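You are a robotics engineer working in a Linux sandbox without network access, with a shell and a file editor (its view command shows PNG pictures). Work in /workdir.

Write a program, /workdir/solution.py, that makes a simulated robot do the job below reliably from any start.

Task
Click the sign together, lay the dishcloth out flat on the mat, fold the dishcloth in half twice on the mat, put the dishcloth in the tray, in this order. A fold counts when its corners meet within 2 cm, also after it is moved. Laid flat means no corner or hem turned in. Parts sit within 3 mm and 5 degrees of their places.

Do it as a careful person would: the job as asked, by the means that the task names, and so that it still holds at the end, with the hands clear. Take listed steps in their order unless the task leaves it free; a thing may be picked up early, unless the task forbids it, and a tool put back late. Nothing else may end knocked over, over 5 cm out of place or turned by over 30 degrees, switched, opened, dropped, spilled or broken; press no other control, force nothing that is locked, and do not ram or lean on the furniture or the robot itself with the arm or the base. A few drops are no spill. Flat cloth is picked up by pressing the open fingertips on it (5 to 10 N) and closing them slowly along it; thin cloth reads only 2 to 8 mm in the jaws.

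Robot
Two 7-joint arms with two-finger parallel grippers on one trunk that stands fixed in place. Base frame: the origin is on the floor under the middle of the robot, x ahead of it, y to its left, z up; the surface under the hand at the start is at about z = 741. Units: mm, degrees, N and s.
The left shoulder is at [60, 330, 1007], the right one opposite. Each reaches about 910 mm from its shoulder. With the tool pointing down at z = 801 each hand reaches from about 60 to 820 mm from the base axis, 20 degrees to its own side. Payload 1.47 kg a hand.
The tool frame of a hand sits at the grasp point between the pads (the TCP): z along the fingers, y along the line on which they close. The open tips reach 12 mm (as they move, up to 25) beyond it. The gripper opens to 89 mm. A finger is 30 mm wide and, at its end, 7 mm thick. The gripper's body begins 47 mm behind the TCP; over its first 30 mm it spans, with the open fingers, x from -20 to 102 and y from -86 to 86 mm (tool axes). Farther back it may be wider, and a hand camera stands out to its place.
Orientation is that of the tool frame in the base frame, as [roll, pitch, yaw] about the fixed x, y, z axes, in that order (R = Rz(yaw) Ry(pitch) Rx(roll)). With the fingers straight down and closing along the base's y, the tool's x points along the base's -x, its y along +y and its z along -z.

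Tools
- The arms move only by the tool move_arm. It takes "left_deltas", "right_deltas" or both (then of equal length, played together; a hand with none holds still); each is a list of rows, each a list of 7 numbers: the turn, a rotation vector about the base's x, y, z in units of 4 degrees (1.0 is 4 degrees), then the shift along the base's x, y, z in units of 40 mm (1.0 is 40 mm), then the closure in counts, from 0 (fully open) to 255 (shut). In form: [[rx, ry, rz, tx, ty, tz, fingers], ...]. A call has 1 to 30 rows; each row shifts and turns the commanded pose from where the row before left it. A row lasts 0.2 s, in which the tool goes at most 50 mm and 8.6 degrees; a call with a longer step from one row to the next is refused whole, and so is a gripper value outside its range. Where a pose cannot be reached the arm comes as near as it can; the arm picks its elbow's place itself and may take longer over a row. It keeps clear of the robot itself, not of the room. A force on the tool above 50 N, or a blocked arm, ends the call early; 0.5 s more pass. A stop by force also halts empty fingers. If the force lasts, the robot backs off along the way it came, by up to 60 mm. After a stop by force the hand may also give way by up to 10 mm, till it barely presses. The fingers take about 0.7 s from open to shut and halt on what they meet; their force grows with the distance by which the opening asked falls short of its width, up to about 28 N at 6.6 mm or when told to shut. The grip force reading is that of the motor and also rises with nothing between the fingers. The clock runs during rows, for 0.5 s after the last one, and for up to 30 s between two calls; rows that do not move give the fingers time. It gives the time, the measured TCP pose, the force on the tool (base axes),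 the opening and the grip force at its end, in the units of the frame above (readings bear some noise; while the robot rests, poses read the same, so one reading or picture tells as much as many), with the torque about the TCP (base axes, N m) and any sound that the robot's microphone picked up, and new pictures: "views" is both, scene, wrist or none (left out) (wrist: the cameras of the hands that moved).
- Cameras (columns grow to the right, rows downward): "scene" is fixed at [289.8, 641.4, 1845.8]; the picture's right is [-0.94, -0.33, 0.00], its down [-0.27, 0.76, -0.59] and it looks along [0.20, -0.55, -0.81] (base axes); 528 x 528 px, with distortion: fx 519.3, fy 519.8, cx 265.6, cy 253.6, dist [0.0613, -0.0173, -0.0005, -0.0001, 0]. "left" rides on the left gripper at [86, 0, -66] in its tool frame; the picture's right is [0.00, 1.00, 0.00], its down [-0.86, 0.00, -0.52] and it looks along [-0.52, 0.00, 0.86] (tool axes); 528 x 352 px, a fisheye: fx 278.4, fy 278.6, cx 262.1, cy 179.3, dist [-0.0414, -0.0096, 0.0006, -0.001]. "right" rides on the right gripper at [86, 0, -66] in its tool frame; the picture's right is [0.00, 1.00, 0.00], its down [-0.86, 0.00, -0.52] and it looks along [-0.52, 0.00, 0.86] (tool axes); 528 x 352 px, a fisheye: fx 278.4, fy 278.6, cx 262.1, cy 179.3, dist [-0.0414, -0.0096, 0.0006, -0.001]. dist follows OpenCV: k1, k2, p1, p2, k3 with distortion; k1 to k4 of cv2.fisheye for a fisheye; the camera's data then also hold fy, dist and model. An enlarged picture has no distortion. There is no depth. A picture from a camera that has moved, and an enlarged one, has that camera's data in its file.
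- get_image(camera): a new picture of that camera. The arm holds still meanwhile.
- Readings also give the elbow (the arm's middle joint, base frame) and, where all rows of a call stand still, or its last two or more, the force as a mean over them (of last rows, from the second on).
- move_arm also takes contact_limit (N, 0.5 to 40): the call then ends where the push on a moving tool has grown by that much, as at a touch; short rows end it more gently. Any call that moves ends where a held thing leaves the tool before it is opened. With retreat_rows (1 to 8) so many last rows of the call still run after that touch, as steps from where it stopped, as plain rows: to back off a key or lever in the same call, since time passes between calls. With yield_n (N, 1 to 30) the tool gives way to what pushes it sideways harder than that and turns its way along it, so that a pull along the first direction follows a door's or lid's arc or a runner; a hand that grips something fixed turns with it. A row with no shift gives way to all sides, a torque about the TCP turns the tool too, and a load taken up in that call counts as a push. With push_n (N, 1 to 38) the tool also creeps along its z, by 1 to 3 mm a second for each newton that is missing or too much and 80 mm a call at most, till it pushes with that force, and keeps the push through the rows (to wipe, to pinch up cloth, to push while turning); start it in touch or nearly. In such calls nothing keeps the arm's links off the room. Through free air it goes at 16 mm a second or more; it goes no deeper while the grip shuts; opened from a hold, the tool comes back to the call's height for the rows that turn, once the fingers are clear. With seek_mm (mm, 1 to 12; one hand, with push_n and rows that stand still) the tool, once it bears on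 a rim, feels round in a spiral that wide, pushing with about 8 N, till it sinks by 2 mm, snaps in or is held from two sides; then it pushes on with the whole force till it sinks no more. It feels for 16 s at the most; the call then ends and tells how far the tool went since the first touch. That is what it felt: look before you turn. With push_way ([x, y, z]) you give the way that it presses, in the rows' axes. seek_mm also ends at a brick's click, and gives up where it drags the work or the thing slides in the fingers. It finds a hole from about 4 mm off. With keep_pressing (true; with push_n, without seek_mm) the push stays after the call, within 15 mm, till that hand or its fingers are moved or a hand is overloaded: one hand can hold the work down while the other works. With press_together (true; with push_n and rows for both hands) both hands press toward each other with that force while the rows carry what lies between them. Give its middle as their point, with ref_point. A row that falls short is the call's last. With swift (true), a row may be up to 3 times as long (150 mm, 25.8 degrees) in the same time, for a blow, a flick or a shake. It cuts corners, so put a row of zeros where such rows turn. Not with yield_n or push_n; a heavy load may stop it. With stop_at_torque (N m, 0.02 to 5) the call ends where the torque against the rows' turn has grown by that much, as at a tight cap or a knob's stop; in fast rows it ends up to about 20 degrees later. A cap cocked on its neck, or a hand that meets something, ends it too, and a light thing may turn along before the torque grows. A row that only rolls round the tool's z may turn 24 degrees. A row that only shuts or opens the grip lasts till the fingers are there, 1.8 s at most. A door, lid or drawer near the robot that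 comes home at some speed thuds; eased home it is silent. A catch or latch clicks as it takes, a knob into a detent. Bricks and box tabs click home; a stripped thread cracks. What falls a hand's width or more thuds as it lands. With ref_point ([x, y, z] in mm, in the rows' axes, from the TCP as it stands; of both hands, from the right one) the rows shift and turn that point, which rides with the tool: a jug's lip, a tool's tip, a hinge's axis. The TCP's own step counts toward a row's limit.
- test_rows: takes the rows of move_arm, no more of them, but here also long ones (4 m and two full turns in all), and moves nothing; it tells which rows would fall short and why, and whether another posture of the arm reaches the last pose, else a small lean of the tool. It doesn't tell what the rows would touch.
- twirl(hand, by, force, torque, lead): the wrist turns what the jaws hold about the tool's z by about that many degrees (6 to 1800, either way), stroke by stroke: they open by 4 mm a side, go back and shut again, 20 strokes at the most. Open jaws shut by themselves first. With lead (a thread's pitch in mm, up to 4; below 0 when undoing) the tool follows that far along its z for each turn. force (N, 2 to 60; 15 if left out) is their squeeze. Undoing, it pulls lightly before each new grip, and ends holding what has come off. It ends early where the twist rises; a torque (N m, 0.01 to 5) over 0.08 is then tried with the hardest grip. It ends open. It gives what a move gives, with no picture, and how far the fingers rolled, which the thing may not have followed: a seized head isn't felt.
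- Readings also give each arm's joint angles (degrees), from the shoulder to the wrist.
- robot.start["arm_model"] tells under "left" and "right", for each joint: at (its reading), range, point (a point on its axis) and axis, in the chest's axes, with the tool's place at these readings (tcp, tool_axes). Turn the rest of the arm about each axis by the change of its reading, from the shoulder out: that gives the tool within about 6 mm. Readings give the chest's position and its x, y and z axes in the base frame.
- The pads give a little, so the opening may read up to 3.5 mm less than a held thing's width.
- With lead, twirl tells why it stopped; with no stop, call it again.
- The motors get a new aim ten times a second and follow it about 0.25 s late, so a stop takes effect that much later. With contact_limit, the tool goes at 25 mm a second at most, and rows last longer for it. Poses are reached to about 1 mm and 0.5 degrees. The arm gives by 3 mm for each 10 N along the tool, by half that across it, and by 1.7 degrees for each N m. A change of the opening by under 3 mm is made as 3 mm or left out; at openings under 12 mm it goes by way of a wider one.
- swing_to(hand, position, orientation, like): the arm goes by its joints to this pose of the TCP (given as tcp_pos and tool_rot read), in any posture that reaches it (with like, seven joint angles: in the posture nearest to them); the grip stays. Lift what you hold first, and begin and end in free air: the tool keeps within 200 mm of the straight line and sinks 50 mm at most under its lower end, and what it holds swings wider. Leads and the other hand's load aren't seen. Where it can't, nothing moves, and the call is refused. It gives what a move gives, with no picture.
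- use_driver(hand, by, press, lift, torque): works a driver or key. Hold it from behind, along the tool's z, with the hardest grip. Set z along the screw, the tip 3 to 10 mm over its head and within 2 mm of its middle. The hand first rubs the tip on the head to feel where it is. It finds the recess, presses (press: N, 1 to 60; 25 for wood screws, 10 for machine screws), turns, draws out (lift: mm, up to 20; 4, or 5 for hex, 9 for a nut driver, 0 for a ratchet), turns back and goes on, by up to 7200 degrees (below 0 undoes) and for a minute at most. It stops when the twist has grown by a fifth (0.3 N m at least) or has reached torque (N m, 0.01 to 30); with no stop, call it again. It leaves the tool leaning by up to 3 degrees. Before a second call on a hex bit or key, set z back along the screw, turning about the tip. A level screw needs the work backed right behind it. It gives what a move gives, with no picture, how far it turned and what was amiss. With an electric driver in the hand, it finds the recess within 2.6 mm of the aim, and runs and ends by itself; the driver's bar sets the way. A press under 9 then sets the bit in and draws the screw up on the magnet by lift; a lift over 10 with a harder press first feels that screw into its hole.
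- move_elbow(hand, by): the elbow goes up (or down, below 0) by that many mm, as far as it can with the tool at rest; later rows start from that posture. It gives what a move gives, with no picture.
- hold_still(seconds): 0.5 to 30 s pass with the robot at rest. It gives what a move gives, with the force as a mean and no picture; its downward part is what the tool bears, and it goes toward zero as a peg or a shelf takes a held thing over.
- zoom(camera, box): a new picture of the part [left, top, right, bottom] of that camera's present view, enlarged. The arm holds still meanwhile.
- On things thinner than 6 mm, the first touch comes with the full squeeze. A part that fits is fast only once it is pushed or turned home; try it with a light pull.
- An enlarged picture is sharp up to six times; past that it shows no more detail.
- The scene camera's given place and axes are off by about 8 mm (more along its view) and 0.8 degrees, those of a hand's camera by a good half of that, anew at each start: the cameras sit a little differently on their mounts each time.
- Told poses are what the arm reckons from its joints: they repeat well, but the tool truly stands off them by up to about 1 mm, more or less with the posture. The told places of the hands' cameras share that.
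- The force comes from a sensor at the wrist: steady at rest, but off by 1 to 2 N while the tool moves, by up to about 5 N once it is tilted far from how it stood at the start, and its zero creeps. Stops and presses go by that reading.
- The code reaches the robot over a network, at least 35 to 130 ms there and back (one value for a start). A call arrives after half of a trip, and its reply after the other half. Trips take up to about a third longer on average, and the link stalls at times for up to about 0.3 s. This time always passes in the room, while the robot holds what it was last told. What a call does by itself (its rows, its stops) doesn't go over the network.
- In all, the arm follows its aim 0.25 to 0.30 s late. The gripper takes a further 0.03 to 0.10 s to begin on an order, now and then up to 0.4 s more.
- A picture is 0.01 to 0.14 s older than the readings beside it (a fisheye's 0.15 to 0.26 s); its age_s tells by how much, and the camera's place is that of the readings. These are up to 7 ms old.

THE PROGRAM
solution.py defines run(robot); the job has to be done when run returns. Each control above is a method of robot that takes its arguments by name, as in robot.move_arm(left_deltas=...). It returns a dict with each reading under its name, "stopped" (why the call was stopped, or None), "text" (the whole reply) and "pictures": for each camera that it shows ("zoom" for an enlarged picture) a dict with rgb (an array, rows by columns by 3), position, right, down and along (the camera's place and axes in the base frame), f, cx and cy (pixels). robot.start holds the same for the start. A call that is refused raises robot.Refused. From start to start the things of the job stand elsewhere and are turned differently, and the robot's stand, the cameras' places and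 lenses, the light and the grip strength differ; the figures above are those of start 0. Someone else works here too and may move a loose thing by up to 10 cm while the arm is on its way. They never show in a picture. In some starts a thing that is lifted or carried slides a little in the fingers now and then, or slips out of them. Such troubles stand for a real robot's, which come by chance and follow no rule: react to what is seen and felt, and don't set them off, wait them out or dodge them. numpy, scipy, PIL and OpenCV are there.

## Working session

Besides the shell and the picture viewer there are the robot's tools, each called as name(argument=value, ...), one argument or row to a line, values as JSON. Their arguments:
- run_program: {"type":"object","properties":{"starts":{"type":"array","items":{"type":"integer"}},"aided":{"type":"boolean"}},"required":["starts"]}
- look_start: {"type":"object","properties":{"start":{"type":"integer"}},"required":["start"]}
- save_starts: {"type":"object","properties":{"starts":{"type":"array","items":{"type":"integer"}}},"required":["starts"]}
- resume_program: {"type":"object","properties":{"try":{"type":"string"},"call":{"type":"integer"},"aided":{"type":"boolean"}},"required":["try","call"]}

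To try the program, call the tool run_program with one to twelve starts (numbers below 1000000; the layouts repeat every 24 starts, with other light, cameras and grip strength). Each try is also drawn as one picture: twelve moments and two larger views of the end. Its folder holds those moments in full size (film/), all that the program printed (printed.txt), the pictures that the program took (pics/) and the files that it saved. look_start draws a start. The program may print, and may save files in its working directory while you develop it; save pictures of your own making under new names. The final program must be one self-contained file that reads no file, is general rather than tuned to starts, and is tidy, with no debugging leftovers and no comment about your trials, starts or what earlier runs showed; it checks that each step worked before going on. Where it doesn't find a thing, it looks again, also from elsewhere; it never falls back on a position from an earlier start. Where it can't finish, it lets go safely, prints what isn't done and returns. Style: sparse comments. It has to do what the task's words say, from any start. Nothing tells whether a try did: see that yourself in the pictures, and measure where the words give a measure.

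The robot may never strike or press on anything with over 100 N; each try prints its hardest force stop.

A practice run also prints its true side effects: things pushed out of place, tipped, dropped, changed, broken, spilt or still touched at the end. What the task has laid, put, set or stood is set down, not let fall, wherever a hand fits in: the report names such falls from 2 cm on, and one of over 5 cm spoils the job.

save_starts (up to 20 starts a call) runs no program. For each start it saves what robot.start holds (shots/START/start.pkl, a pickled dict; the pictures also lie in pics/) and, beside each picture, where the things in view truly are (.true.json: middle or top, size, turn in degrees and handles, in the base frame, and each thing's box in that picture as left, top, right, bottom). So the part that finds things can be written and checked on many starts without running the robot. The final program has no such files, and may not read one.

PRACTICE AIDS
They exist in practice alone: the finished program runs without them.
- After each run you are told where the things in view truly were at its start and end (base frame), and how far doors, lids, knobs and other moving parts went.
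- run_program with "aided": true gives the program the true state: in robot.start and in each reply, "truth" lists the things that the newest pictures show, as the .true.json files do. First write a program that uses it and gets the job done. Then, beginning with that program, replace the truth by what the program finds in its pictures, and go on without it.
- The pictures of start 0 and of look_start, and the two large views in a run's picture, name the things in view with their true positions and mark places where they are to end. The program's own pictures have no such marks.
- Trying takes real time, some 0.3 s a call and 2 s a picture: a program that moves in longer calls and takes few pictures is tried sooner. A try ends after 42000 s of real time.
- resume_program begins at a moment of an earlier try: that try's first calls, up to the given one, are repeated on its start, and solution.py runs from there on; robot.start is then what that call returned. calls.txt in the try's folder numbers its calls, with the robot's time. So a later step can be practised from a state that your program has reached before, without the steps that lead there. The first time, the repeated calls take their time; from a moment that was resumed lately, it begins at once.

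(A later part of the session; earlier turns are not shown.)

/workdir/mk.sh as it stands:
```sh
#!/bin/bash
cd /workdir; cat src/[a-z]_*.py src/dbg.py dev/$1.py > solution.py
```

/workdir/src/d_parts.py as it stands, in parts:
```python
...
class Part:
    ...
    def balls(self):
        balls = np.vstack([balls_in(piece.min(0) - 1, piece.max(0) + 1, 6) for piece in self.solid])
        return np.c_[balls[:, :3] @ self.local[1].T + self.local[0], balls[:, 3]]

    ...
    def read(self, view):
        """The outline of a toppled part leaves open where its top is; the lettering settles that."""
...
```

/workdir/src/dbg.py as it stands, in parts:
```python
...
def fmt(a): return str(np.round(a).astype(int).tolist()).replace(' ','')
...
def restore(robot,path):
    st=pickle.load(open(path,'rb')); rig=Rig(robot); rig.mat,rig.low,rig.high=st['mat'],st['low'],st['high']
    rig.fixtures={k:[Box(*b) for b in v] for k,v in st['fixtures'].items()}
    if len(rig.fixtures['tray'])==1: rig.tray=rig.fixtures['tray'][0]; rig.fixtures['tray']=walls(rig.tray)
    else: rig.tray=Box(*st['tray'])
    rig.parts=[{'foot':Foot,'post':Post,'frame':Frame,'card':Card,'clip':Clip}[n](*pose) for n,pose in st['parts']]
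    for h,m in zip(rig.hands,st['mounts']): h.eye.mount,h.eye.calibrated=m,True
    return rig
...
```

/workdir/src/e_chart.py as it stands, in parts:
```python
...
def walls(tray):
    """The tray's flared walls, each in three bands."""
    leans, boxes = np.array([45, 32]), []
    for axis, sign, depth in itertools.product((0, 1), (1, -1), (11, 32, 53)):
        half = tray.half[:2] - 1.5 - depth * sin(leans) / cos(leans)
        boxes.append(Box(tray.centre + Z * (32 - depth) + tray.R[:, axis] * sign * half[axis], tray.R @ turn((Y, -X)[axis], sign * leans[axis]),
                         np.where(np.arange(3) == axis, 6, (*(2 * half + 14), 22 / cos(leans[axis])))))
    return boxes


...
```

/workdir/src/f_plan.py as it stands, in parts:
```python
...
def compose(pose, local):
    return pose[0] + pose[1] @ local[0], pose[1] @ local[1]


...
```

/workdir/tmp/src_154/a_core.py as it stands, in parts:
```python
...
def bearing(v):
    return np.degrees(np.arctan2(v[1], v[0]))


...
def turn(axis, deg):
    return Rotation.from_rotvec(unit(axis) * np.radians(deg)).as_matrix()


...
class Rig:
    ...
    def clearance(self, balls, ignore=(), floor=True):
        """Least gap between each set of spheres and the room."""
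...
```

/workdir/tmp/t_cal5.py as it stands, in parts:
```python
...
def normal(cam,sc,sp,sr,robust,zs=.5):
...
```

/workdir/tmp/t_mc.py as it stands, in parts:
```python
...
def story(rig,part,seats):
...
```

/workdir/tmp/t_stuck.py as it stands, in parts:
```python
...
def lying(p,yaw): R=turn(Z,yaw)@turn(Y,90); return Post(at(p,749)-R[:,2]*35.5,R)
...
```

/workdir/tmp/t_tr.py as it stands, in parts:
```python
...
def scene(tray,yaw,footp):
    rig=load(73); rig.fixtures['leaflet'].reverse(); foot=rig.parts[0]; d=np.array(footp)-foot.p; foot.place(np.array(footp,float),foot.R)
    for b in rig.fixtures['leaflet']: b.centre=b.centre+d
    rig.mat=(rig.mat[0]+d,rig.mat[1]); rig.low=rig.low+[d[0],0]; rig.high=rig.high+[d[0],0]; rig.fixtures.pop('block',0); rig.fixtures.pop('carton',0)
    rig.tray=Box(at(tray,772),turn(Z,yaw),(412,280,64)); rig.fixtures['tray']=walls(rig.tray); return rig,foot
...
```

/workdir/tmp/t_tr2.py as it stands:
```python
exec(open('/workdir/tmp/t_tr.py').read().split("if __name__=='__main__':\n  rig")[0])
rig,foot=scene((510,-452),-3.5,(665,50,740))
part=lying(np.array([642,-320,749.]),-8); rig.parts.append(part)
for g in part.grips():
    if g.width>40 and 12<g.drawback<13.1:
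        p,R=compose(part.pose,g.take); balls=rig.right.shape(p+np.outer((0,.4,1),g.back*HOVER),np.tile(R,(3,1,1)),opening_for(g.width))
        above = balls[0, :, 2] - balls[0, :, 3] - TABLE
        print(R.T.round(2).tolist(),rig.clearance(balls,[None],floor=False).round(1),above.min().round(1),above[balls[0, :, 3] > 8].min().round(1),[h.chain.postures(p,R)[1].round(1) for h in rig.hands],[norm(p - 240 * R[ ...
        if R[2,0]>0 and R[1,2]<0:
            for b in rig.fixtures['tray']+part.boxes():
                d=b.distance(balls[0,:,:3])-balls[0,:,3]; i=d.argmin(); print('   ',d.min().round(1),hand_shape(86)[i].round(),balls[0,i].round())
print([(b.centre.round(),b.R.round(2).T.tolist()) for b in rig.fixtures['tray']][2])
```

```bash
cd /workdir/tmp && python3 t_tr2.py | grep -A14 "^\[\[-0.07, -0.52, 0.85" | cut -c1-150; sed -i "s/if len(rig.fixtures\['tray'\])==1: rig.tray=rig.fixtures\['tray'\]\[0\]; rig.fixtures\['tray'\]=walls(rig.tray)/if len(rig.fixtures['tray'])==1: rig.tray=rig.fixtures['tray'][0]/; s/    else: rig.tray=Box(\*st\['tray'\])/    else: rig.tray=Box(*st['tray'])\n    rig.fixtures['tray']=walls(rig.tray)/" ../src/dbg.py; sed -n 110,118p ../src/dbg.py; grep -n "exec\|open(" lib.py t_side2.py | head
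```

```text
[[-0.07, -0.52, 0.85], [-0.99, 0.14, -0.0], [-0.12, -0.84, -0.53]] [-0.6  9.8 27.2] 5.0 25.7 [array([159.1]), array([1.])] [np.float64(762.0), np.floa
    6.2 [  8. -50.  -5.   7.] [ 692. -319.  774.    7.]
    -0.6 [ 12. -46.  12.   4.] [ 686. -334.  768.    4.]
    14.8 [ 12. -46.  12.   4.] [ 686. -334.  768.    4.]
    227.1 [  4.  77. -49.  10.] [ 572. -262.  794.   10.]
    212.3 [  4.  77. -49.  10.] [ 572. -262.  794.   10.]
    201.5 [  4.  77. -49.  10.] [ 572. -262.  794.   10.]
    7.7 [ 12. -46.   5.   4.] [ 687. -328.  772.    4.]
    4.0 [ 12. -46.  12.   4.] [ 686. -334.  768.    4.]
    15.3 [ 12. -46.  12.   4.] [ 686. -334.  768.    4.]
    247.6 [ 12. -46.  12.   4.] [ 686. -334.  768.    4.]
    234.1 [ 12. -46.  12.   4.] [ 686. -334.  768.    4.]
    222.7 [ 12. -46.  12.   4.] [ 686. -334.  768.    4.]
    8.0 [-2. 46. 12.  4.] [ 595. -314.  756.    4.]
    7.0 [ -7. -46.  12.   4.] [ 688. -324.  752.    4.]
def restore(robot,path):
    st=pickle.load(open(path,'rb')); rig=Rig(robot); rig.mat,rig.low,rig.high=st['mat'],st['low'],st['high']
    rig.fixtures={k:[Box(*b) for b in v] for k,v in st['fixtures'].items()}
    if len(rig.fixtures['tray'])==1: rig.tray=rig.fixtures['tray'][0]
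    else: rig.tray=Box(*st['tray'])
    rig.fixtures['tray']=walls(rig.tray)
    rig.parts=[{'foot':Foot,'post':Post,'frame':Frame,'card':Card,'clip':Clip}[n](*pose) for n,pose in st['parts']]
    for h,m in zip(rig.hands,st['mounts']): h.eye.mount,h.eye.calibrated=m,True
    return rig
lib.py:2:exec(''.join(open(f).read() for f in sorted(glob.glob('/workdir/src/[a-z]_*.py')))+open('/workdir/src/dbg.py').read())
lib.py:4:    def __init__(s,n): s.start=pickle.load(open(f'/workdir/shots/{n}/start.pkl','rb'))
lib.py:6:    d=glob.glob(f'/workdir/runs/04[45]_start{n+24}/out.pkl')[0]; o=pickle.load(open(d,'rb'))
lib.py:17:    o=pickle.load(open(f'/workdir/runs/046_start{n}/out.pkl','rb')); return {k:View(*v) for k,v in o.items()}
lib.py:26:    j=json.load(open(f[:-3]+'json')); pic={k:(np.array(v) if not isinstance(v,str) else v) for k,v in j.items()}; pic['rgb']=cv2.imread(f)[...,::-1]
lib.py:34:        o=pickle.load(open(f,'rb')); rig=Rig(Fake(0)); st=o['state']; rig.mat,rig.low,rig.high=st['mat'],st['low'],st['high']
t_side2.py:1:exec(open('/workdir/tmp/t_stuck.py').read().split("if __name__")[0])
```

```bash
cd /workdir/tmp && sed -i 's/(\*(2 \* half + 14), 22/(*(2 * half), 22/' ../src/e_chart.py && python3 t_tr.py | head -5; cat > t_tr3.py <<'E'
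exec(open('/workdir/tmp/t_tr.py').read().split("if __name__=='__main__':\n  rig")[0])
rng=np.random.default_rng(1)
for k in range(14):
    rig,foot=scene((510,-452),-3.5,(665,50,740))
    while True:
        part=lying(np.array([rng.uniform(420,720),rng.uniform(-350,-310),749.]),rng.normal()*20+rng.choice((0,180)))
        g=rig.clearance(part.balls()[None],floor=False)[0]
        if 0<g<22: break
    rig.parts.append(part)
    seat=compose(foot.pose,(np.array([32,0,14.]),np.eye(3))); t=time.time()
    print(fmt(part.centre),round(bearing(part.R[:,2])),round(g),story(rig,part,[(seat[0],seat[1]@turn(Z,s)) for s in part.spins]),round(time.time()-t),flush=True)
E
python3 t_tr3.py
```

```text
right 2.0 71 15.4 [[-0.1, -0.7, 0.71], [-0.99, 0.14, -0.0], [-0.1, -0.7, -0.71]]
right 2.0 71 15.4 [[-0.07, -0.52, 0.85], [-0.99, 0.14, -0.0], [-0.12, -0.84, -0.53]]
right 2.0 71 13.6 [[-0.1, -0.7, 0.71], [-0.99, 0.14, -0.0], [-0.1, -0.7, -0.71]]
right 2.0 71 13.6 [[-0.07, -0.52, 0.85], [-0.99, 0.14, -0.0], [-0.12, -0.84, -0.53]]
right 2.0 71 13.0 [[-0.1, -0.7, 0.71], [-0.99, 0.14, -0.0], [-0.1, -0.7, -0.71]]
[574,-312,749] -173 16 ['lS'] 2
[543,-328,749] -174 1 ['drag[-108,62] t54', 'lF'] 3
[637,-328,749] 172 6 ['drag[-80,96] t54', 'lF'] 3
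[468,-311,749] -2 14 ['lS'] 2
[695,-348,749] 170 1 ['STUCK'] 1
[573,-320,749] 170 9 ['drag[-62,108] t62', 'lF'] 3
[666,-323,749] -174 12 ['drag[-96,80] t62', 'lF'] 3
[677,-316,749] 0 19 ['rS'] 1
[636,-317,749] 4 15 ['rS'] 2
[612,-318,749] -33 8 ['drag[-80,96] t31', 'rF'] 3
[696,-317,749] -2 18 ['rS'] 1
[534,-321,749] 7 5 ['drag[-96,80] t62', 'rF'] 3
[680,-325,749] 13 6 ['drag[-96,80] t62', 'rF'] 3
[497,-319,749] -163 3 ['drag[43,117] t62', 'lF'] 3
```

```bash
cd /workdir/tmp && timeout 500 python3 t_mc.py "range(0,24,2)"; cd ..; cp -r src tmp/src_155; ./mk.sh e70; python3 -c "import ast;ast.parse(open('solution.py').read())"; cat dev/e70.py
```

```text
0 72 post [56,19] x715 gap 16 ['lS'] 2
2 95 card [42,-86] x715 gap 0 ['drag[-80,-96] t24', 'HO'] 13
4 91 post [55,50] x714 gap 9 ['lS'] 2
6 86 card [62,2] x764 gap 0 ['drag[0,45] t34', 'drag[0,45] t31', 'drag[-15,84] t24', 'STUCK'] 35
8 91 post [57,26] x714 gap 15 ['lF'] 1
10 94 card [36,-108] x663 gap 4 ['drag[-108,-63] t0', 'HO'] 14
12 89 post [74,22] x664 gap 2 ['lF'] 0
14 76 card [59,34] x664 gap 1 ['drag[0,45] t25', 'drag[0,-45] t24', 'drag[0,85] t25', 'STUCK'] 35
16 87 post [67,31] x665 gap 4 ['lS'] 1
18 72 card [60,-49] x715 gap 2 ['drag[0,-85] t31', 'HO'] 12
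20 72 post [76,42] x715 gap 5 ['lS'] 2
22 72 card [59,-50] x715 gap 0 ['drag[0,-85] t31', 'drag[-117,-43] t24', 'HO'] 23
```

run_program(
  starts=[132,143,139,148,156,146,157,158,159,160,161,162],
  aided=true,
)

```text
start 132: the program ran to its end; ended at 925 s after 582 calls; force stops 0; side effects: none; picture: runs/155_start132/film.png
truly, at the start (base frame, mm): card frame middle [670.0, -179.0, 768.0], turned 164.0 degrees; offer card middle [667.0, 197.0, 778.0], turned -78.0 degrees; header clip middle [578.0, 326.0, 755.0], turned 92.0 degrees; sign post middle [657.0, -271.0, 749.0], turned -3.0 degrees; sign post middle [686.0, -101.0, 749.0], turned -130.0 degrees; dishcloth middle [389.0, 295.0, 738.0], its own corners [[229.0, 465.0, 707.0], [228.0, 188.0, 672.0], [565.0, 133.0, 742.0], [595.0, 389.0, 745.0]], 91% lying open; mat top [440.0, -50.0, 741.0], turned -90.0 degrees; show tray top [509.0, -455.0, 744.0], turned -94.0 degrees; tray middle [509.0, -455.0, 771.0], turned -94.0 degrees; sign foot middle [665.0, 50.0, 752.0], turned -90.0 degrees; card block middle [665.0, 196.0, 750.0], turned -78.0 degrees; leaflet middle [857.0, 59.0, 873.0], turned -91.0 degrees
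truly, at the end (base frame, mm): card frame middle [665.0, 50.0, 842.0], turned -90.0 degrees; offer card middle [665.0, 50.0, 860.0], turned -90.0 degrees; header clip middle [666.0, 51.0, 895.0], turned 89.0 degrees; sign post middle [665.0, 18.0, 790.0], turned -142.0 degrees; sign post middle [665.0, 82.0, 790.0], turned -158.0 degrees; dishcloth middle [434.0, -437.0, 751.0], its own corners [[499.0, -348.0, 763.0], [496.0, -346.0, 759.0], [501.0, -344.0, 758.0], [500.0, -346.0, 753.0]], 26% lying open; mat top [440.0, -50.0, 741.0], turned -90.0 degrees; show tray top [509.0, -455.0, 744.0], turned -94.0 degrees; tray middle [509.0, -455.0, 771.0], turned -94.0 degrees
Done.

start 143: the program ran to its end; ended at 1077 s after 670 calls; force stops 0; side effects: none; picture: runs/155_start143/film.png
truly, at the start (base frame, mm): card frame middle [769.0, -265.0, 768.0], turned -172.0 degrees; offer card middle [757.0, 193.0, 778.0], turned -61.0 degrees; header clip middle [639.0, 404.0, 755.0], turned -21.0 degrees; sign post middle [698.0, -104.0, 749.0], turned 169.0 degrees; sign post middle [768.0, 85.0, 749.0], turned 62.0 degrees; dishcloth middle [460.0, 263.0, 740.0], its own corners [[267.0, 393.0, 703.0], [269.0, 113.0, 731.0], [666.0, 141.0, 741.0], [633.0, 399.0, 772.0]], 100% lying open; mat top [490.0, -50.0, 741.0], turned -90.0 degrees; show tray top [537.0, -486.0, 744.0], turned -103.0 degrees; tray middle [537.0, -486.0, 771.0], turned -103.0 degrees; sign foot middle [715.0, 50.0, 752.0], turned -90.0 degrees; card block middle [756.0, 192.0, 750.0], turned -61.0 degrees
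truly, at the end (base frame, mm): card frame middle [714.0, 49.0, 842.0], turned -89.0 degrees; offer card middle [714.0, 50.0, 860.0], turned -89.0 degrees; header clip middle [713.0, 50.0, 895.0], turned -89.0 degrees; sign post middle [715.0, 82.0, 790.0], turned -149.0 degrees; sign post middle [715.0, 18.0, 790.0], turned -44.0 degrees; dishcloth middle [462.0, -459.0, 751.0], its own corners [[538.0, -374.0, 763.0], [533.0, -374.0, 759.0], [533.0, -372.0, 759.0], [533.0, -375.0, 752.0]], 26% lying open; mat top [490.0, -50.0, 741.0], turned -90.0 degrees; show tray top [537.0, -486.0, 744.0], turned -103.0 degrees; tray middle [537.0, -486.0, 771.0], turned -103.0 degrees
Trying again: the left arm was stopped: stopped (left hand): the held thing left the tool; the commanded pose is now the measured one.
Trying again: the post slipped out of the fingers.
Trying again: the right arm was stopped: stopped (right hand): the held thing left the tool; the commanded pose is now the measured one.
Trying again: the frame slipped out of the fingers.
Done.

start 139: the program ran to its end; ended at 1095 s after 714 calls; force stops 0; side effects: none; picture: runs/155_start139/film.png
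truly, at the start (base frame, mm): card frame middle [669.0, -75.0, 768.0], turned -85.0 degrees; offer card middle [709.0, 313.0, 778.0], turned -87.0 degrees; header clip middle [718.0, 443.0, 755.0], turned -23.0 degrees; sign post middle [704.0, 47.0, 749.0], turned 46.0 degrees; sign post middle [780.0, -97.0, 749.0], turned -25.0 degrees; dishcloth middle [473.0, 459.0, 740.0], its own corners [[259.0, 562.0, 708.0], [298.0, 286.0, 741.0], [694.0, 361.0, 741.0], [638.0, 637.0, 741.0]], 100% lying open; mat top [490.0, 50.0, 741.0], turned -90.0 degrees; show tray top [551.0, -321.0, 744.0], turned -99.0 degrees; tray middle [551.0, -321.0, 771.0], turned -99.0 degrees; card block middle [707.0, 313.0, 750.0], turned -87.0 degrees; sign foot middle [715.0, 150.0, 752.0], turned -90.0 degrees
truly, at the end (base frame, mm): card frame middle [714.0, 150.0, 842.0], turned -90.0 degrees; offer card middle [714.0, 151.0, 860.0], turned -90.0 degrees; header clip middle [713.0, 152.0, 895.0], turned -90.0 degrees; sign post middle [715.0, 118.0, 790.0], turned 118.0 degrees; sign post middle [715.0, 182.0, 790.0], turned -137.0 degrees; dishcloth middle [475.0, -299.0, 752.0], its own corners [[542.0, -209.0, 761.0], [540.0, -209.0, 759.0], [544.0, -209.0, 757.0], [545.0, -212.0, 752.0]], 24% lying open; mat top [490.0, 50.0, 741.0], turned -90.0 degrees; show tray top [551.0, -321.0, 744.0], turned -99.0 degrees; tray middle [551.0, -321.0, 771.0], turned -99.0 degrees
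Trying again: the left arm was stopped: stopped (left hand): the held thing left the tool; the commanded pose is now the measured one.
Trying again: the post slipped out of the fingers.
Trying again: the left arm was stopped: stopped (left hand): the held thing left the tool; the commanded pose is now the measured one.
Trying again: the frame slipped out of the fingers.
Trying again: the left arm was stopped: stopped (left hand): the held thing left the tool; the commanded pose is now the measured one.
Trying again: the frame slipped out of the fingers.
Done.

start 148: the program ran to its end; ended at 993 s after 610 calls; force stops 0; side effects: none; picture: runs/155_start148/film.png
truly, at the start (base frame, mm): card frame middle [619.0, -209.0, 769.0], turned 18.0 degrees; offer card middle [644.0, 78.0, 778.0], turned -92.0 degrees; header clip middle [706.0, 148.0, 755.0], turned 96.0 degrees; sign post middle [659.0, -328.0, 749.0], turned 115.0 degrees; sign post middle [742.0, -320.0, 749.0], turned -153.0 degrees; dishcloth middle [402.0, 270.0, 739.0], its own corners [[249.0, 472.0, 741.0], [223.0, 204.0, 671.0], [547.0, 77.0, 742.0], [631.0, 345.0, 741.0]], 100% lying open; mat top [440.0, -150.0, 741.0], turned -90.0 degrees; show tray top [490.0, -585.0, 744.0], turned -92.0 degrees; card block middle [642.0, 78.0, 750.0], turned -92.0 degrees; sign foot middle [665.0, -50.0, 752.0], turned -90.0 degrees; tray middle [490.0, -585.0, 771.0], turned -92.0 degrees; leaflet middle [859.0, 28.0, 873.0], turned -92.0 degrees
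truly, at the end (base frame, mm): card frame middle [664.0, -50.0, 842.0], turned 90.0 degrees; offer card middle [664.0, -51.0, 860.0], turned -90.0 degrees; header clip middle [663.0, -48.0, 895.0], turned 90.0 degrees; sign post middle [665.0, -82.0, 790.0], turned -154.0 degrees; sign post middle [664.0, -18.0, 790.0], turned -155.0 degrees; dishcloth middle [423.0, -571.0, 751.0], its own corners [[495.0, -539.0, 754.0], [489.0, -533.0, 768.0], [488.0, -475.0, 758.0], [490.0, -477.0, 755.0]], 26% lying open; mat top [440.0, -150.0, 741.0], turned -90.0 degrees; show tray top [490.0, -585.0, 744.0], turned -92.0 degrees; tray middle [490.0, -585.0, 771.0], turned -92.0 degrees
Done.

start 156: the program ran to its end; ended at 1037 s after 638 calls; force stops 0; side effects: none; picture: runs/155_start156/film.png
truly, at the start (base frame, mm): card frame middle [670.0, -179.0, 768.0], turned 164.0 degrees; offer card middle [667.0, 197.0, 778.0], turned -78.0 degrees; header clip middle [578.0, 326.0, 755.0], turned 92.0 degrees; sign post middle [657.0, -271.0, 749.0], turned -3.0 degrees; sign post middle [686.0, -101.0, 749.0], turned -130.0 degrees; dishcloth middle [389.0, 295.0, 738.0], its own corners [[229.0, 465.0, 707.0], [228.0, 188.0, 672.0], [565.0, 133.0, 742.0], [595.0, 389.0, 745.0]], 91% lying open; mat top [440.0, -50.0, 741.0], turned -90.0 degrees; show tray top [509.0, -455.0, 744.0], turned -94.0 degrees; card block middle [665.0, 196.0, 750.0], turned -78.0 degrees; tray middle [509.0, -455.0, 771.0], turned -94.0 degrees
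truly, at the end (base frame, mm): card frame middle [665.0, 48.0, 842.0], turned -90.0 degrees; offer card middle [665.0, 49.0, 860.0], turned -90.0 degrees; header clip middle [664.0, 49.0, 895.0], turned 90.0 degrees; sign post middle [665.0, 17.0, 790.0], turned -126.0 degrees; sign post middle [665.0, 81.0, 790.0], turned -151.0 degrees; dishcloth middle [436.0, -448.0, 750.0], its own corners [[520.0, -360.0, 758.0], [514.0, -358.0, 748.0], [507.0, -362.0, 747.0], [507.0, -371.0, 745.0]], 26% lying open; mat top [440.0, -50.0, 741.0], turned -90.0 degrees; show tray top [510.0, -461.0, 744.0], turned -92.0 degrees; tray middle [510.0, -461.0, 772.0], turned -92.0 degrees
Done.

start 146: the program ran to its end; ended at 590 s after 387 calls; force stops 0; side effects: none; picture: runs/155_start146/film.png
truly, at the start (base frame, mm): card frame middle [746.0, -218.0, 768.0], turned 42.0 degrees; offer card middle [724.0, 163.0, 778.0], turned -62.0 degrees; header clip middle [749.0, 254.0, 755.0], turned -138.0 degrees; sign post middle [667.0, -189.0, 749.0], turned -68.0 degrees; dishcloth middle [449.0, 237.0, 739.0], its own corners [[273.0, 397.0, 711.0], [276.0, 119.0, 690.0], [634.0, 90.0, 742.0], [655.0, 361.0, 741.0]], 95% lying open; mat top [490.0, -100.0, 741.0], turned -90.0 degrees; show tray top [610.0, -449.0, 744.0], turned -94.0 degrees; tray middle [610.0, -449.0, 771.0], turned -94.0 degrees
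truly, at the end (base frame, mm): card frame middle [714.0, 0.0, 842.0], turned 89.0 degrees; offer card middle [724.0, 163.0, 778.0], turned -62.0 degrees; header clip middle [749.0, 254.0, 755.0], turned -138.0 degrees; sign post middle [714.0, -32.0, 790.0], turned -8.0 degrees; sign post middle [714.0, 32.0, 790.0], turned -90.0 degrees; dishcloth middle [384.0, 237.0, 721.0], its own corners [[293.0, 395.0, 624.0], [283.0, 119.0, 604.0], [550.0, 83.0, 742.0], [571.0, 364.0, 741.0]], 75% lying open; mat top [490.0, -100.0, 741.0], turned -90.0 degrees; show tray top [610.0, -449.0, 744.0], turned -94.0 degrees; tray middle [610.0, -449.0, 771.0], turned -94.0 degrees
Stopped: the frame does not go home.
Not done: clicking the sign together; laying the cloth out; folding the cloth; putting the cloth in the tray.

start 157: the program ran to its end; ended at 1187 s after 743 calls; force stops 0; side effects: none; picture: runs/155_start157/film.png
truly, at the start (base frame, mm): card frame middle [709.0, -202.0, 768.0], turned -128.0 degrees; offer card middle [615.0, 224.0, 778.0], turned -64.0 degrees; header clip middle [546.0, 405.0, 755.0], turned 57.0 degrees; sign post middle [599.0, -66.0, 775.0], turned -109.0 degrees; sign post middle [591.0, -142.0, 749.0], turned -141.0 degrees; dishcloth middle [373.0, 349.0, 742.0], its own corners [[221.0, 549.0, 741.0], [165.0, 282.0, 697.0], [521.0, 160.0, 742.0], [585.0, 426.0, 751.0]], 100% lying open; mat top [390.0, -50.0, 741.0], turned -90.0 degrees; show tray top [501.0, -437.0, 744.0], turned -84.0 degrees; sign foot middle [615.0, 50.0, 752.0], turned -90.0 degrees; card block middle [613.0, 223.0, 750.0], turned -64.0 degrees; tray middle [501.0, -437.0, 771.0], turned -84.0 degrees; leaflet middle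 [774.0, 87.0, 873.0], turned -91.0 degrees
truly, at the end (base frame, mm): card frame middle [613.0, 49.0, 842.0], turned -92.0 degrees; offer card middle [613.0, 50.0, 860.0], turned -92.0 degrees; header clip middle [612.0, 49.0, 895.0], turned -93.0 degrees; sign post middle [613.0, 17.0, 790.0], turned -107.0 degrees; sign post middle [614.0, 81.0, 790.0], turned 153.0 degrees; dishcloth middle [442.0, -429.0, 750.0], its own corners [[498.0, -333.0, 761.0], [489.0, -327.0, 759.0], [495.0, -327.0, 757.0], [497.0, -330.0, 752.0]], 26% lying open; mat top [390.0, -50.0, 741.0], turned -90.0 degrees; show tray top [501.0, -437.0, 744.0], turned -84.0 degrees; tray middle [501.0, -437.0, 771.0], turned -84.0 degrees
Trying again: the foot has been moved.
Trying again: the foot has been moved.
Trying again: the foot has been moved.
Done.

start 158: the program ran to its end; ended at 1549 s after 927 calls; force stops 0; side effects: none; picture: runs/155_start158/film.png
truly, at the start (base frame, mm): card frame middle [751.0, -263.0, 768.0], turned -141.0 degrees; offer card middle [763.0, 161.0, 778.0], turned -71.0 degrees; header clip middle [779.0, 326.0, 755.0], turned -79.0 degrees; sign post middle [690.0, 205.0, 749.0], turned -34.0 degrees; sign post middle [721.0, -60.0, 749.0], turned 54.0 degrees; dishcloth middle [510.0, 308.0, 739.0], its own corners [[378.0, 523.0, 741.0], [322.0, 264.0, 675.0], [637.0, 106.0, 742.0], [742.0, 358.0, 741.0]], 100% lying open; mat top [540.0, -50.0, 741.0], turned -90.0 degrees; show tray top [629.0, -493.0, 744.0], turned -84.0 degrees; card block middle [761.0, 160.0, 750.0], turned -71.0 degrees
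truly, at the end (base frame, mm): card frame middle [764.0, 48.0, 842.0], turned 89.0 degrees; offer card middle [764.0, 49.0, 860.0], turned -91.0 degrees; header clip middle [763.0, 49.0, 895.0], turned -91.0 degrees; sign post middle [764.0, 17.0, 790.0], turned 159.0 degrees; sign post middle [765.0, 81.0, 790.0], turned -163.0 degrees; dishcloth middle [546.0, -488.0, 752.0], its own corners [[598.0, -387.0, 761.0], [589.0, -384.0, 764.0], [589.0, -385.0, 761.0], [590.0, -389.0, 754.0]], 26% lying open; mat top [540.0, -50.0, 741.0], turned -90.0 degrees; show tray top [629.0, -493.0, 744.0], turned -84.0 degrees; tray middle [629.0, -493.0, 771.0], turned -84.0 degrees
Trying again: the left hand did not arrive: out of reach.
Trying again: the left arm cannot reach [764.  55. 942.].
Trying again: the left arm cannot reach [764.  55. 942.].
Trying again: the left arm cannot reach [764.  55. 942.].
Trying again: the card slipped out of the fingers.
Trying again: the left hand did not arrive: out of reach.
Trying again: the right hand did not arrive: out of reach.
Trying again: the left arm cannot reach [764.  35. 938.].
Trying again: the card slipped out of the fingers.
Done.

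start 159: the program ran to its end; ended at 826 s after 511 calls; force stops 0; side effects: none; picture: runs/155_start159/film.png
truly, at the start (base frame, mm): card frame middle [660.0, -177.0, 768.0], turned -77.0 degrees; offer card middle [705.0, 235.0, 778.0], turned -63.0 degrees; header clip middle [572.0, 276.0, 756.0], turned 87.0 degrees; sign post middle [616.0, 240.0, 749.0], turned 106.0 degrees; sign post middle [681.0, -8.0, 749.0], turned -111.0 degrees; dishcloth middle [481.0, 402.0, 741.0], its own corners [[234.0, 454.0, 741.0], [347.0, 196.0, 742.0], [717.0, 353.0, 741.0], [604.0, 610.0, 741.0]], 100% lying open; mat top [440.0, 0.0, 741.0], turned -90.0 degrees; show tray top [496.0, -449.0, 744.0], turned -103.0 degrees; card block middle [703.0, 234.0, 750.0], turned -63.0 degrees; sign foot middle [665.0, 100.0, 752.0], turned -90.0 degrees
truly, at the end (base frame, mm): card frame middle [665.0, 101.0, 842.0], turned -90.0 degrees; offer card middle [665.0, 100.0, 860.0], turned -90.0 degrees; header clip middle [664.0, 100.0, 895.0], turned 90.0 degrees; sign post middle [665.0, 68.0, 790.0], turned 167.0 degrees; sign post middle [665.0, 132.0, 790.0], turned 160.0 degrees; dishcloth middle [425.0, -416.0, 751.0], its own corners [[497.0, -333.0, 769.0], [494.0, -333.0, 766.0], [494.0, -332.0, 765.0], [496.0, -334.0, 761.0]], 25% lying open; mat top [440.0, 0.0, 741.0], turned -90.0 degrees; show tray top [496.0, -449.0, 744.0], turned -103.0 degrees; tray middle [496.0, -449.0, 771.0], turned -103.0 degrees
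Trying again: the clip has been moved.
Done.

start 160: the program ran to its end; ended at 935 s after 608 calls; force stops 0; side effects: none; picture: runs/155_start160/film.png
truly, at the start (base frame, mm): card frame middle [685.0, -271.0, 768.0], turned 109.0 degrees; offer card middle [735.0, 154.0, 778.0], turned -93.0 degrees; header clip middle [654.0, 177.0, 755.0], turned -109.0 degrees; sign post middle [696.0, -180.0, 749.0], turned 25.0 degrees; sign post middle [771.0, -290.0, 749.0], turned -121.0 degrees; dishcloth middle [474.0, 249.0, 742.0], its own corners [[279.0, 408.0, 740.0], [264.0, 128.0, 729.0], [661.0, 114.0, 754.0], [680.0, 375.0, 741.0]], 100% lying open; mat top [490.0, -100.0, 741.0], turned -90.0 degrees; show tray top [609.0, -524.0, 744.0], turned -99.0 degrees; card block middle [734.0, 154.0, 750.0], turned -93.0 degrees
truly, at the end (base frame, mm): card frame middle [715.0, -1.0, 842.0], turned -90.0 degrees; offer card middle [715.0, 0.0, 860.0], turned -90.0 degrees; header clip middle [714.0, 1.0, 895.0], turned -90.0 degrees; sign post middle [715.0, -32.0, 790.0], turned -138.0 degrees; sign post middle [715.0, 32.0, 790.0], turned -76.0 degrees; dishcloth middle [538.0, -501.0, 751.0], its own corners [[593.0, -406.0, 767.0], [590.0, -407.0, 765.0], [595.0, -407.0, 765.0], [598.0, -410.0, 758.0]], 26% lying open; mat top [490.0, -100.0, 741.0], turned -90.0 degrees; show tray top [609.0, -524.0, 744.0], turned -99.0 degrees; tray middle [609.0, -524.0, 771.0], turned -99.0 degrees
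Done.

start 161: the program ran to its end; ended at 811 s after 520 calls; force stops 0; side effects: none; picture: runs/155_start161/film.png
truly, at the start (base frame, mm): card frame middle [640.0, -146.0, 769.0], turned -168.0 degrees; offer card middle [687.0, 216.0, 778.0], turned -70.0 degrees; header clip middle [717.0, 326.0, 755.0], turned -90.0 degrees; sign post middle [650.0, -49.0, 749.0], turned 162.0 degrees; sign post middle [723.0, -103.0, 749.0], turned -98.0 degrees; dishcloth middle [384.0, 328.0, 736.0], its own corners [[231.0, 485.0, 689.0], [228.0, 206.0, 674.0], [569.0, 178.0, 742.0], [584.0, 459.0, 741.0]], 92% lying open; mat top [440.0, 0.0, 741.0], turned -90.0 degrees; show tray top [495.0, -425.0, 744.0], turned -99.0 degrees; sign foot middle [665.0, 100.0, 752.0], turned -90.0 degrees; card block middle [686.0, 215.0, 750.0], turned -70.0 degrees; tray middle [495.0, -425.0, 771.0], turned -99.0 degrees; leaflet middle [860.0, 113.0, 873.0], turned -88.0 degrees
truly, at the end (base frame, mm): card frame middle [665.0, 100.0, 842.0], turned -90.0 degrees; offer card middle [665.0, 101.0, 860.0], turned -90.0 degrees; header clip middle [664.0, 100.0, 895.0], turned -90.0 degrees; sign post middle [665.0, 68.0, 790.0], turned -138.0 degrees; sign post middle [665.0, 132.0, 790.0], turned -150.0 degrees; dishcloth middle [422.0, -403.0, 751.0], its own corners [[491.0, -313.0, 762.0], [490.0, -313.0, 761.0], [490.0, -313.0, 759.0], [491.0, -315.0, 753.0]], 27% lying open; mat top [440.0, 0.0, 741.0], turned -90.0 degrees; show tray top [495.0, -425.0, 744.0], turned -99.0 degrees; tray middle [495.0, -425.0, 771.0], turned -99.0 degrees
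Done.

start 162: the program ran to its end; ended at 821 s after 504 calls; force stops 0; side effects: none; picture: runs/155_start162/film.png
truly, at the start (base frame, mm): card frame middle [701.0, 24.0, 768.0], turned 112.0 degrees; offer card middle [765.0, 291.0, 778.0], turned -102.0 degrees; header clip middle [727.0, 407.0, 755.0], turned -135.0 degrees; sign post middle [688.0, 312.0, 749.0], turned -3.0 degrees; sign post middle [674.0, -82.0, 750.0], turned 31.0 degrees; dishcloth middle [455.0, 448.0, 739.0], its own corners [[269.0, 574.0, 696.0], [268.0, 294.0, 726.0], [664.0, 328.0, 741.0], [637.0, 608.0, 741.0]], 100% lying open; mat top [490.0, 50.0, 741.0], turned -90.0 degrees; show tray top [561.0, -386.0, 744.0], turned -88.0 degrees; tray middle [561.0, -386.0, 771.0], turned -88.0 degrees; card block middle [763.0, 292.0, 750.0], turned -102.0 degrees; sign foot middle [715.0, 150.0, 752.0], turned -90.0 degrees
truly, at the end (base frame, mm): card frame middle [715.0, 150.0, 842.0], turned 90.0 degrees; offer card middle [715.0, 150.0, 860.0], turned 90.0 degrees; header clip middle [716.0, 151.0, 895.0], turned 90.0 degrees; sign post middle [715.0, 118.0, 790.0], turned -49.0 degrees; sign post middle [715.0, 182.0, 790.0], turned 170.0 degrees; dishcloth middle [514.0, -375.0, 750.0], its own corners [[573.0, -278.0, 759.0], [573.0, -278.0, 757.0], [572.0, -277.0, 756.0], [574.0, -279.0, 751.0]], 26% lying open; mat top [490.0, 50.0, 741.0], turned -90.0 degrees; show tray top [561.0, -386.0, 744.0], turned -88.0 degrees; tray middle [561.0, -386.0, 772.0], turned -88.0 degrees
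Done.
```

```bash
cd /workdir; for s in 148 156; do echo == $s; grep -nE "open|strip|quarter|tray |scoop|far|top|down|brushed|place|pinch|held|way|^#[0-9]+ [sc] " runs/155_start$s/log.txt | cut -c1-170 | tail -42; done
```

```text
== 148
1:#23 tray sure 0.51 [ 488. -568.  740.] -2.0
4:#84 tray sure 0.56 [ 486. -580.  740.] -2.5
23:#146 FAILED swing_to was refused: it found no way there; nothing moved < call _logged swing go click_in
52:#195 FAILED swing_to was refused: it found no way there; nothing moved < call _logged swing go click_in
104:#288       [ 0.8  0.2 -2.7] [-1.6  0.4  1.4] stopped in row 2 (right hand): the arm was blocked; the commanded pose is now the measured one 
153:#398       [ 0.5  0.5 -7.2] [0.  0.5 2.4] stopped in row 2 (left hand): the arm was blocked; the commanded pose is now the measured one 
170:#444 open [[-189,618,0],[-215,350,-70],[109,223,1],[193,491,0]]
171:#444 open m0.85 a0.87 yaw -18 at [-38,416] warp 6 err 57 w [289,287]
173:#465 open [[106,-207,1],[-172,-159,1],[-141,204,1],[135,193,1]]
174:#465 open m0.85 a0.92 yaw 84 at [-10,10] warp 21 err 7 w [279,277]
176:#489 open [[-129,-205,1],[-141,193,1],[137,196,1],[144,-197,1]]
177:#489 open m0.92 a0.97 yaw 92 at [6,6] warp 2 err 5 w [279,280]
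178:#492 tray sure 0.82 [ 490. -584.  740.] -2.5
179:#492 place [30,0,0] 90
185:#506 pinch [2.9, 2.9]
186:#508 held [2.9, 2.9]
187:#522 strip [[79,203,1],[78,203,3],[78,-196,4],[78,-201,2]]
188:#522 strip m0.91 a0.98 yaw 90 B-T left,right [-1,0] [0,-5]
192:#531 scoop 7.9 5.2
193:#533 top 4 [[-1,0,-2],[12,-222,135],[11,-221,130]] y193
194:#535 far right 0.93 89.5 [-3,-5,0]
195:#537 down [[-1,0,-2],[3,-70,14],[3,-69,7]] y192
196:#539 open [[-1,-1,-2],[5,2,0],[7,-2,9]] y192
197:#541 brushed [[-1,-1,-2],[4,3,1],[8,15,1]] y194
198:#547 tray sure 0.82 [ 488. -584.  740.] -3.0
199:#558 quarter [[81,193,1],[80,194,3],[76,196,4],[71,205,7]]
200:#558 quarter m0.94 a1.00 yaw 90 [[-1,-1,-2],[4,2,1],[9,11,4]] SPREAD 17
201:#586 quarter [[81,193,1],[81,193,3],[77,196,3],[81,198,7]]
202:#586 quarter m0.94 a1.00 yaw 90 [[0,0,-2],[4,3,0],[0,5,4]] SPREAD 8
203:#586 way 16.5 [ 0.01  0.21 -0.98] heading -93
205:#593 scoop 3.6 3.2
206:#594 s [[-1,-1,-2],[4,2,0],[-1,1,4]] y200
207:#597 c [[-2,-2,-3],[0,-58,10],[-6,-64,-4]] y-329
208:#605 tray sure 0.62 [ 488. -584.  740.] -3.0
209:#606 tray [[52,-331,14],[50,-329,17],[51,-387,27],[57,-393,13]]
210:#606 tray m0.93 a0.97 yaw 90 [[-2,-2,-3],[-1,-58,10],[-7,-64,-4]] SPREAD 65
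== 156
1:#23 tray sure 0.65 [ 510. -450.  740.] -3.5
4:#81 tray sure 0.73 [ 510. -452.  740.] -3.5
17:#114 FAILED swing_to was refused: it found no way there; nothing moved < call _logged swing go click_in
88:#240       [-0.2 -0.3 -1. ] [-2.   0.2  2.1] stopped in row 2 (right hand): the arm was blocked; the commanded pose is now the measured one 
154:#404 open [[-209,238,-147],[-204,510,-115],[81,459,0],[46,180,1]]
155:#404 open m0.60 a0.61 yaw -6 at [-132,342] warp 3 err 138 w [282,282]
157:#426 open [[75,-199,1],[-195,-120,0],[-60,256,0],[141,190,1]]
158:#426 open m0.79 a0.88 yaw 70 at [8,30] warp 31 err 83 w [288,284]
160:#449 open [[-142,-207,1],[-138,197,1],[70,196,1],[140,-192,1]]
161:#449 open m0.79 a0.89 yaw 92 at [-6,2] warp 9 err 57 w [287,266]
163:#472 open [[-142,-208,1],[-156,194,1],[72,204,1],[138,-189,1]]
164:#472 open m0.84 a0.91 yaw 94 at [-10,4] warp 20 err 16 w [283,245]
166:#493 open [[-144,-195,1],[-105,206,1],[128,194,1],[136,-203,1]]
167:#493 open m0.86 a0.93 yaw 86 at [14,2] warp 19 err 16 w [284,248]
169:#514 open [[-146,-190,1],[-127,208,1],[143,197,1],[133,-197,1]]
170:#514 open m0.92 a0.96 yaw 88 at [6,8] warp 4 err 4 w [283,276]
171:#520 tray sure 0.88 [ 510. -454.  740.] -3.5
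172:#520 place [30,10,0] 90
178:#533 pinch [2.5, 2.8]
179:#535 held [2.5, 2.8]
180:#548 strip [[79,207,1],[79,211,2],[79,-188,3],[74,-195,2]]
181:#548 strip m0.92 a0.98 yaw 90 B-T left,right [0,-4] [5,-7]
183:#555 scoop 6.7 5.9
184:#557 top 8 [[1,-4,-1],[10,-218,137],[11,-212,132]] y187
185:#559 far right 0.86 89.5 [-8,-14,0]
186:#561 down [[1,-4,-1],[1,-68,11],[5,-67,7]] y187
187:#563 open [[1,-4,-1],[-1,7,4],[3,-3,18]] y187
188:#565 brushed [[1,-4,-2],[-2,7,1],[2,11,10]] y187
189:#574 tray sure 0.88 [ 510. -454.  740.] -3.5
190:#584 quarter [[78,183,1],[79,187,3],[81,194,4],[77,197,15]]
191:#584 quarter m0.91 a0.97 yaw 90 [[1,-4,-2],[-2,7,1],[2,10,12]] SPREAD 20
192:#612 quarter [[79,182,1],[79,186,3],[82,194,4],[88,189,13]]
193:#612 quarter m0.93 a0.99 yaw 90 [[0,-4,-2],[-3,8,1],[-9,3,10]] SPREAD 17
194:#612 way 16.4 [ 0.01  0.21 -0.98] heading -93
196:#619 scoop 7.6 3.9
197:#620 s [[0,-3,-2],[-2,8,1],[-10,2,10]] y182
198:#623 c [[0,-8,-2],[-7,5,1],[-13,3,11]] y-315
199:#634 tray sure 0.65 [ 512. -460.  740.] -2.0
200:#635 tray [[65,-323,4],[65,-314,6],[72,-310,7],[78,-312,17]]
201:#635 tray m0.88 a0.95 yaw 84 [[-1,-9,-2],[-7,5,1],[-13,3,11]] SPREAD 21
```

```bash
cd /workdir; tail -75 runs/155_start146/log.txt | cut -c1-150 | grep -v "^#[0-9]*       \[" 
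```

```text
#261   meas m86 frame sup 0.31 [715.7  -0.7 876.1] d [0. 0. 0.] [0. 0. 0.]
#261   meas m88 frame sup 0.64 [716.   -1.6 887.1] d [ 0.3 -0.1 -2.4] [10.  -0.1  0. ]
#261   meas m90 frame sup 0.43 [715.6  -1.4 883.6] d [-0.1  0.1  2. ] [ 7.  -0.1  0.1]
#261   meas m92 frame sup 0.26 [715.7  -1.5 873.6] d [0. 0. 0.] [0. 0. 0.]
#263   meas m94 foot sup 0.79 [714.5  -0.4 752. ] d [-1.2 -0.4  0.2] [-0.  0. -0.]
#268 frame 0 0 left [ 0.76 -0.63  0.78] [ 2.  -0.5 -1. ]
#292 press left [ 0.38 -0.45 -0.94] left 15
#312   meas m96 foot sup 0.39 [717.2  -1.2 752. ] d [ 2.7 -0.8 -0. ] [-0. -0. -1.]
#312   meas m97 frame sup 0.92 [717.   -0.9 844.8] d [-0.2  0.3  3.6] [-0.  -0.5  0. ]
#312 check frame 0.92 3.6
#319 press left [ 0.08 -0.15 -0.84] left 15
#338   meas m98 foot sup 0.38 [717.2  -1.  752. ] d [ 2.7 -0.6  0. ] [-0.   0.  -0.7]
#338   meas m99 frame sup 0.93 [717.2  -0.4 845. ] d [0.  0.6 3.8] [ 0.  -0.5 -0.2]
#338 check frame 0.93 3.8
#345 press left [ 0.18  0.35 -1.04] left 15
#364   meas m100 foot sup 0.37 [717.1  -1.2 752. ] d [ 2.7 -0.8  0.1] [-0.  -0.  -0.8]
#364   meas m101 frame sup 0.97 [717.3  -0.6 845. ] d [0.2 0.6 3.7] [ 0.  -0.4  0.2]
#364 check frame 0.97 3.7
#370 press left [-0.22 -0.35 -0.94] left 15
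```

```bash
cd /workdir; cat ov.sh; rm -f tmp/a.png; ./ov.sh 2 1100 155_start146:96 155_start146:97 155_start146:94 155_start146:95; grep -n "foot" runs/155_start146/log.txt | cut -c1-130 | tail -32
```

```text
#!/bin/bash
# ov.sh cols W run:idx ...
cd /workdir; rm -f tmp/a.png; python3 - "$@" <<'Q'
import sys,cv2,numpy as np
exec(open('tmp/lib.py').read().split('def save')[1].split('def closeups')[0].join(['def save','']))
save('a.png',[cv2.imread('runs/%s/m%03d.jpg'%(a.split(':')[0],int(a.split(':')[1])))[...,::-1] for a in sys.argv[3:]],int(sys.argv[1]),int(sys.argv[2]))
Q
2:#29 near cloth foot 122.0 False
3:#29  rec m3 foot True [0.9 0.9 0.9] [712.  -2. 754.]
29:#167   meas m48 foot sup 0.64 [715.5   0.3 752.1] d [-2.2  0.  -0.4] [-0.   0.  -0.6]
43:#192   meas m50 foot sup 0.86 [714.    0.2 752.1] d [-1.5 -0.  -0. ] [-0.   0.   0.4]
57:#216   meas m71 foot sup 0.75 [715.6   0.  751.8] d [ 0.1 -0.2 -0.4] [ 0.  0. -0.]
68:#242   meas m73 foot sup 0.67 [720.8   0.8 751.9] d [5.2 0.8 0.1] [ 0.  -0.   0.2]
82:#263   meas m94 foot sup 0.79 [714.5  -0.4 752. ] d [-1.2 -0.4  0.2] [-0.  0. -0.]
108:#312   meas m96 foot sup 0.39 [717.2  -1.2 752. ] d [ 2.7 -0.8 -0. ] [-0. -0. -1.]
123:#338   meas m98 foot sup 0.38 [717.2  -1.  752. ] d [ 2.7 -0.6  0. ] [-0.   0.  -0.7]
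138:#364   meas m100 foot sup 0.37 [717.1  -1.2 752. ] d [ 2.7 -0.8  0.1] [-0.  -0.  -0.8]
```

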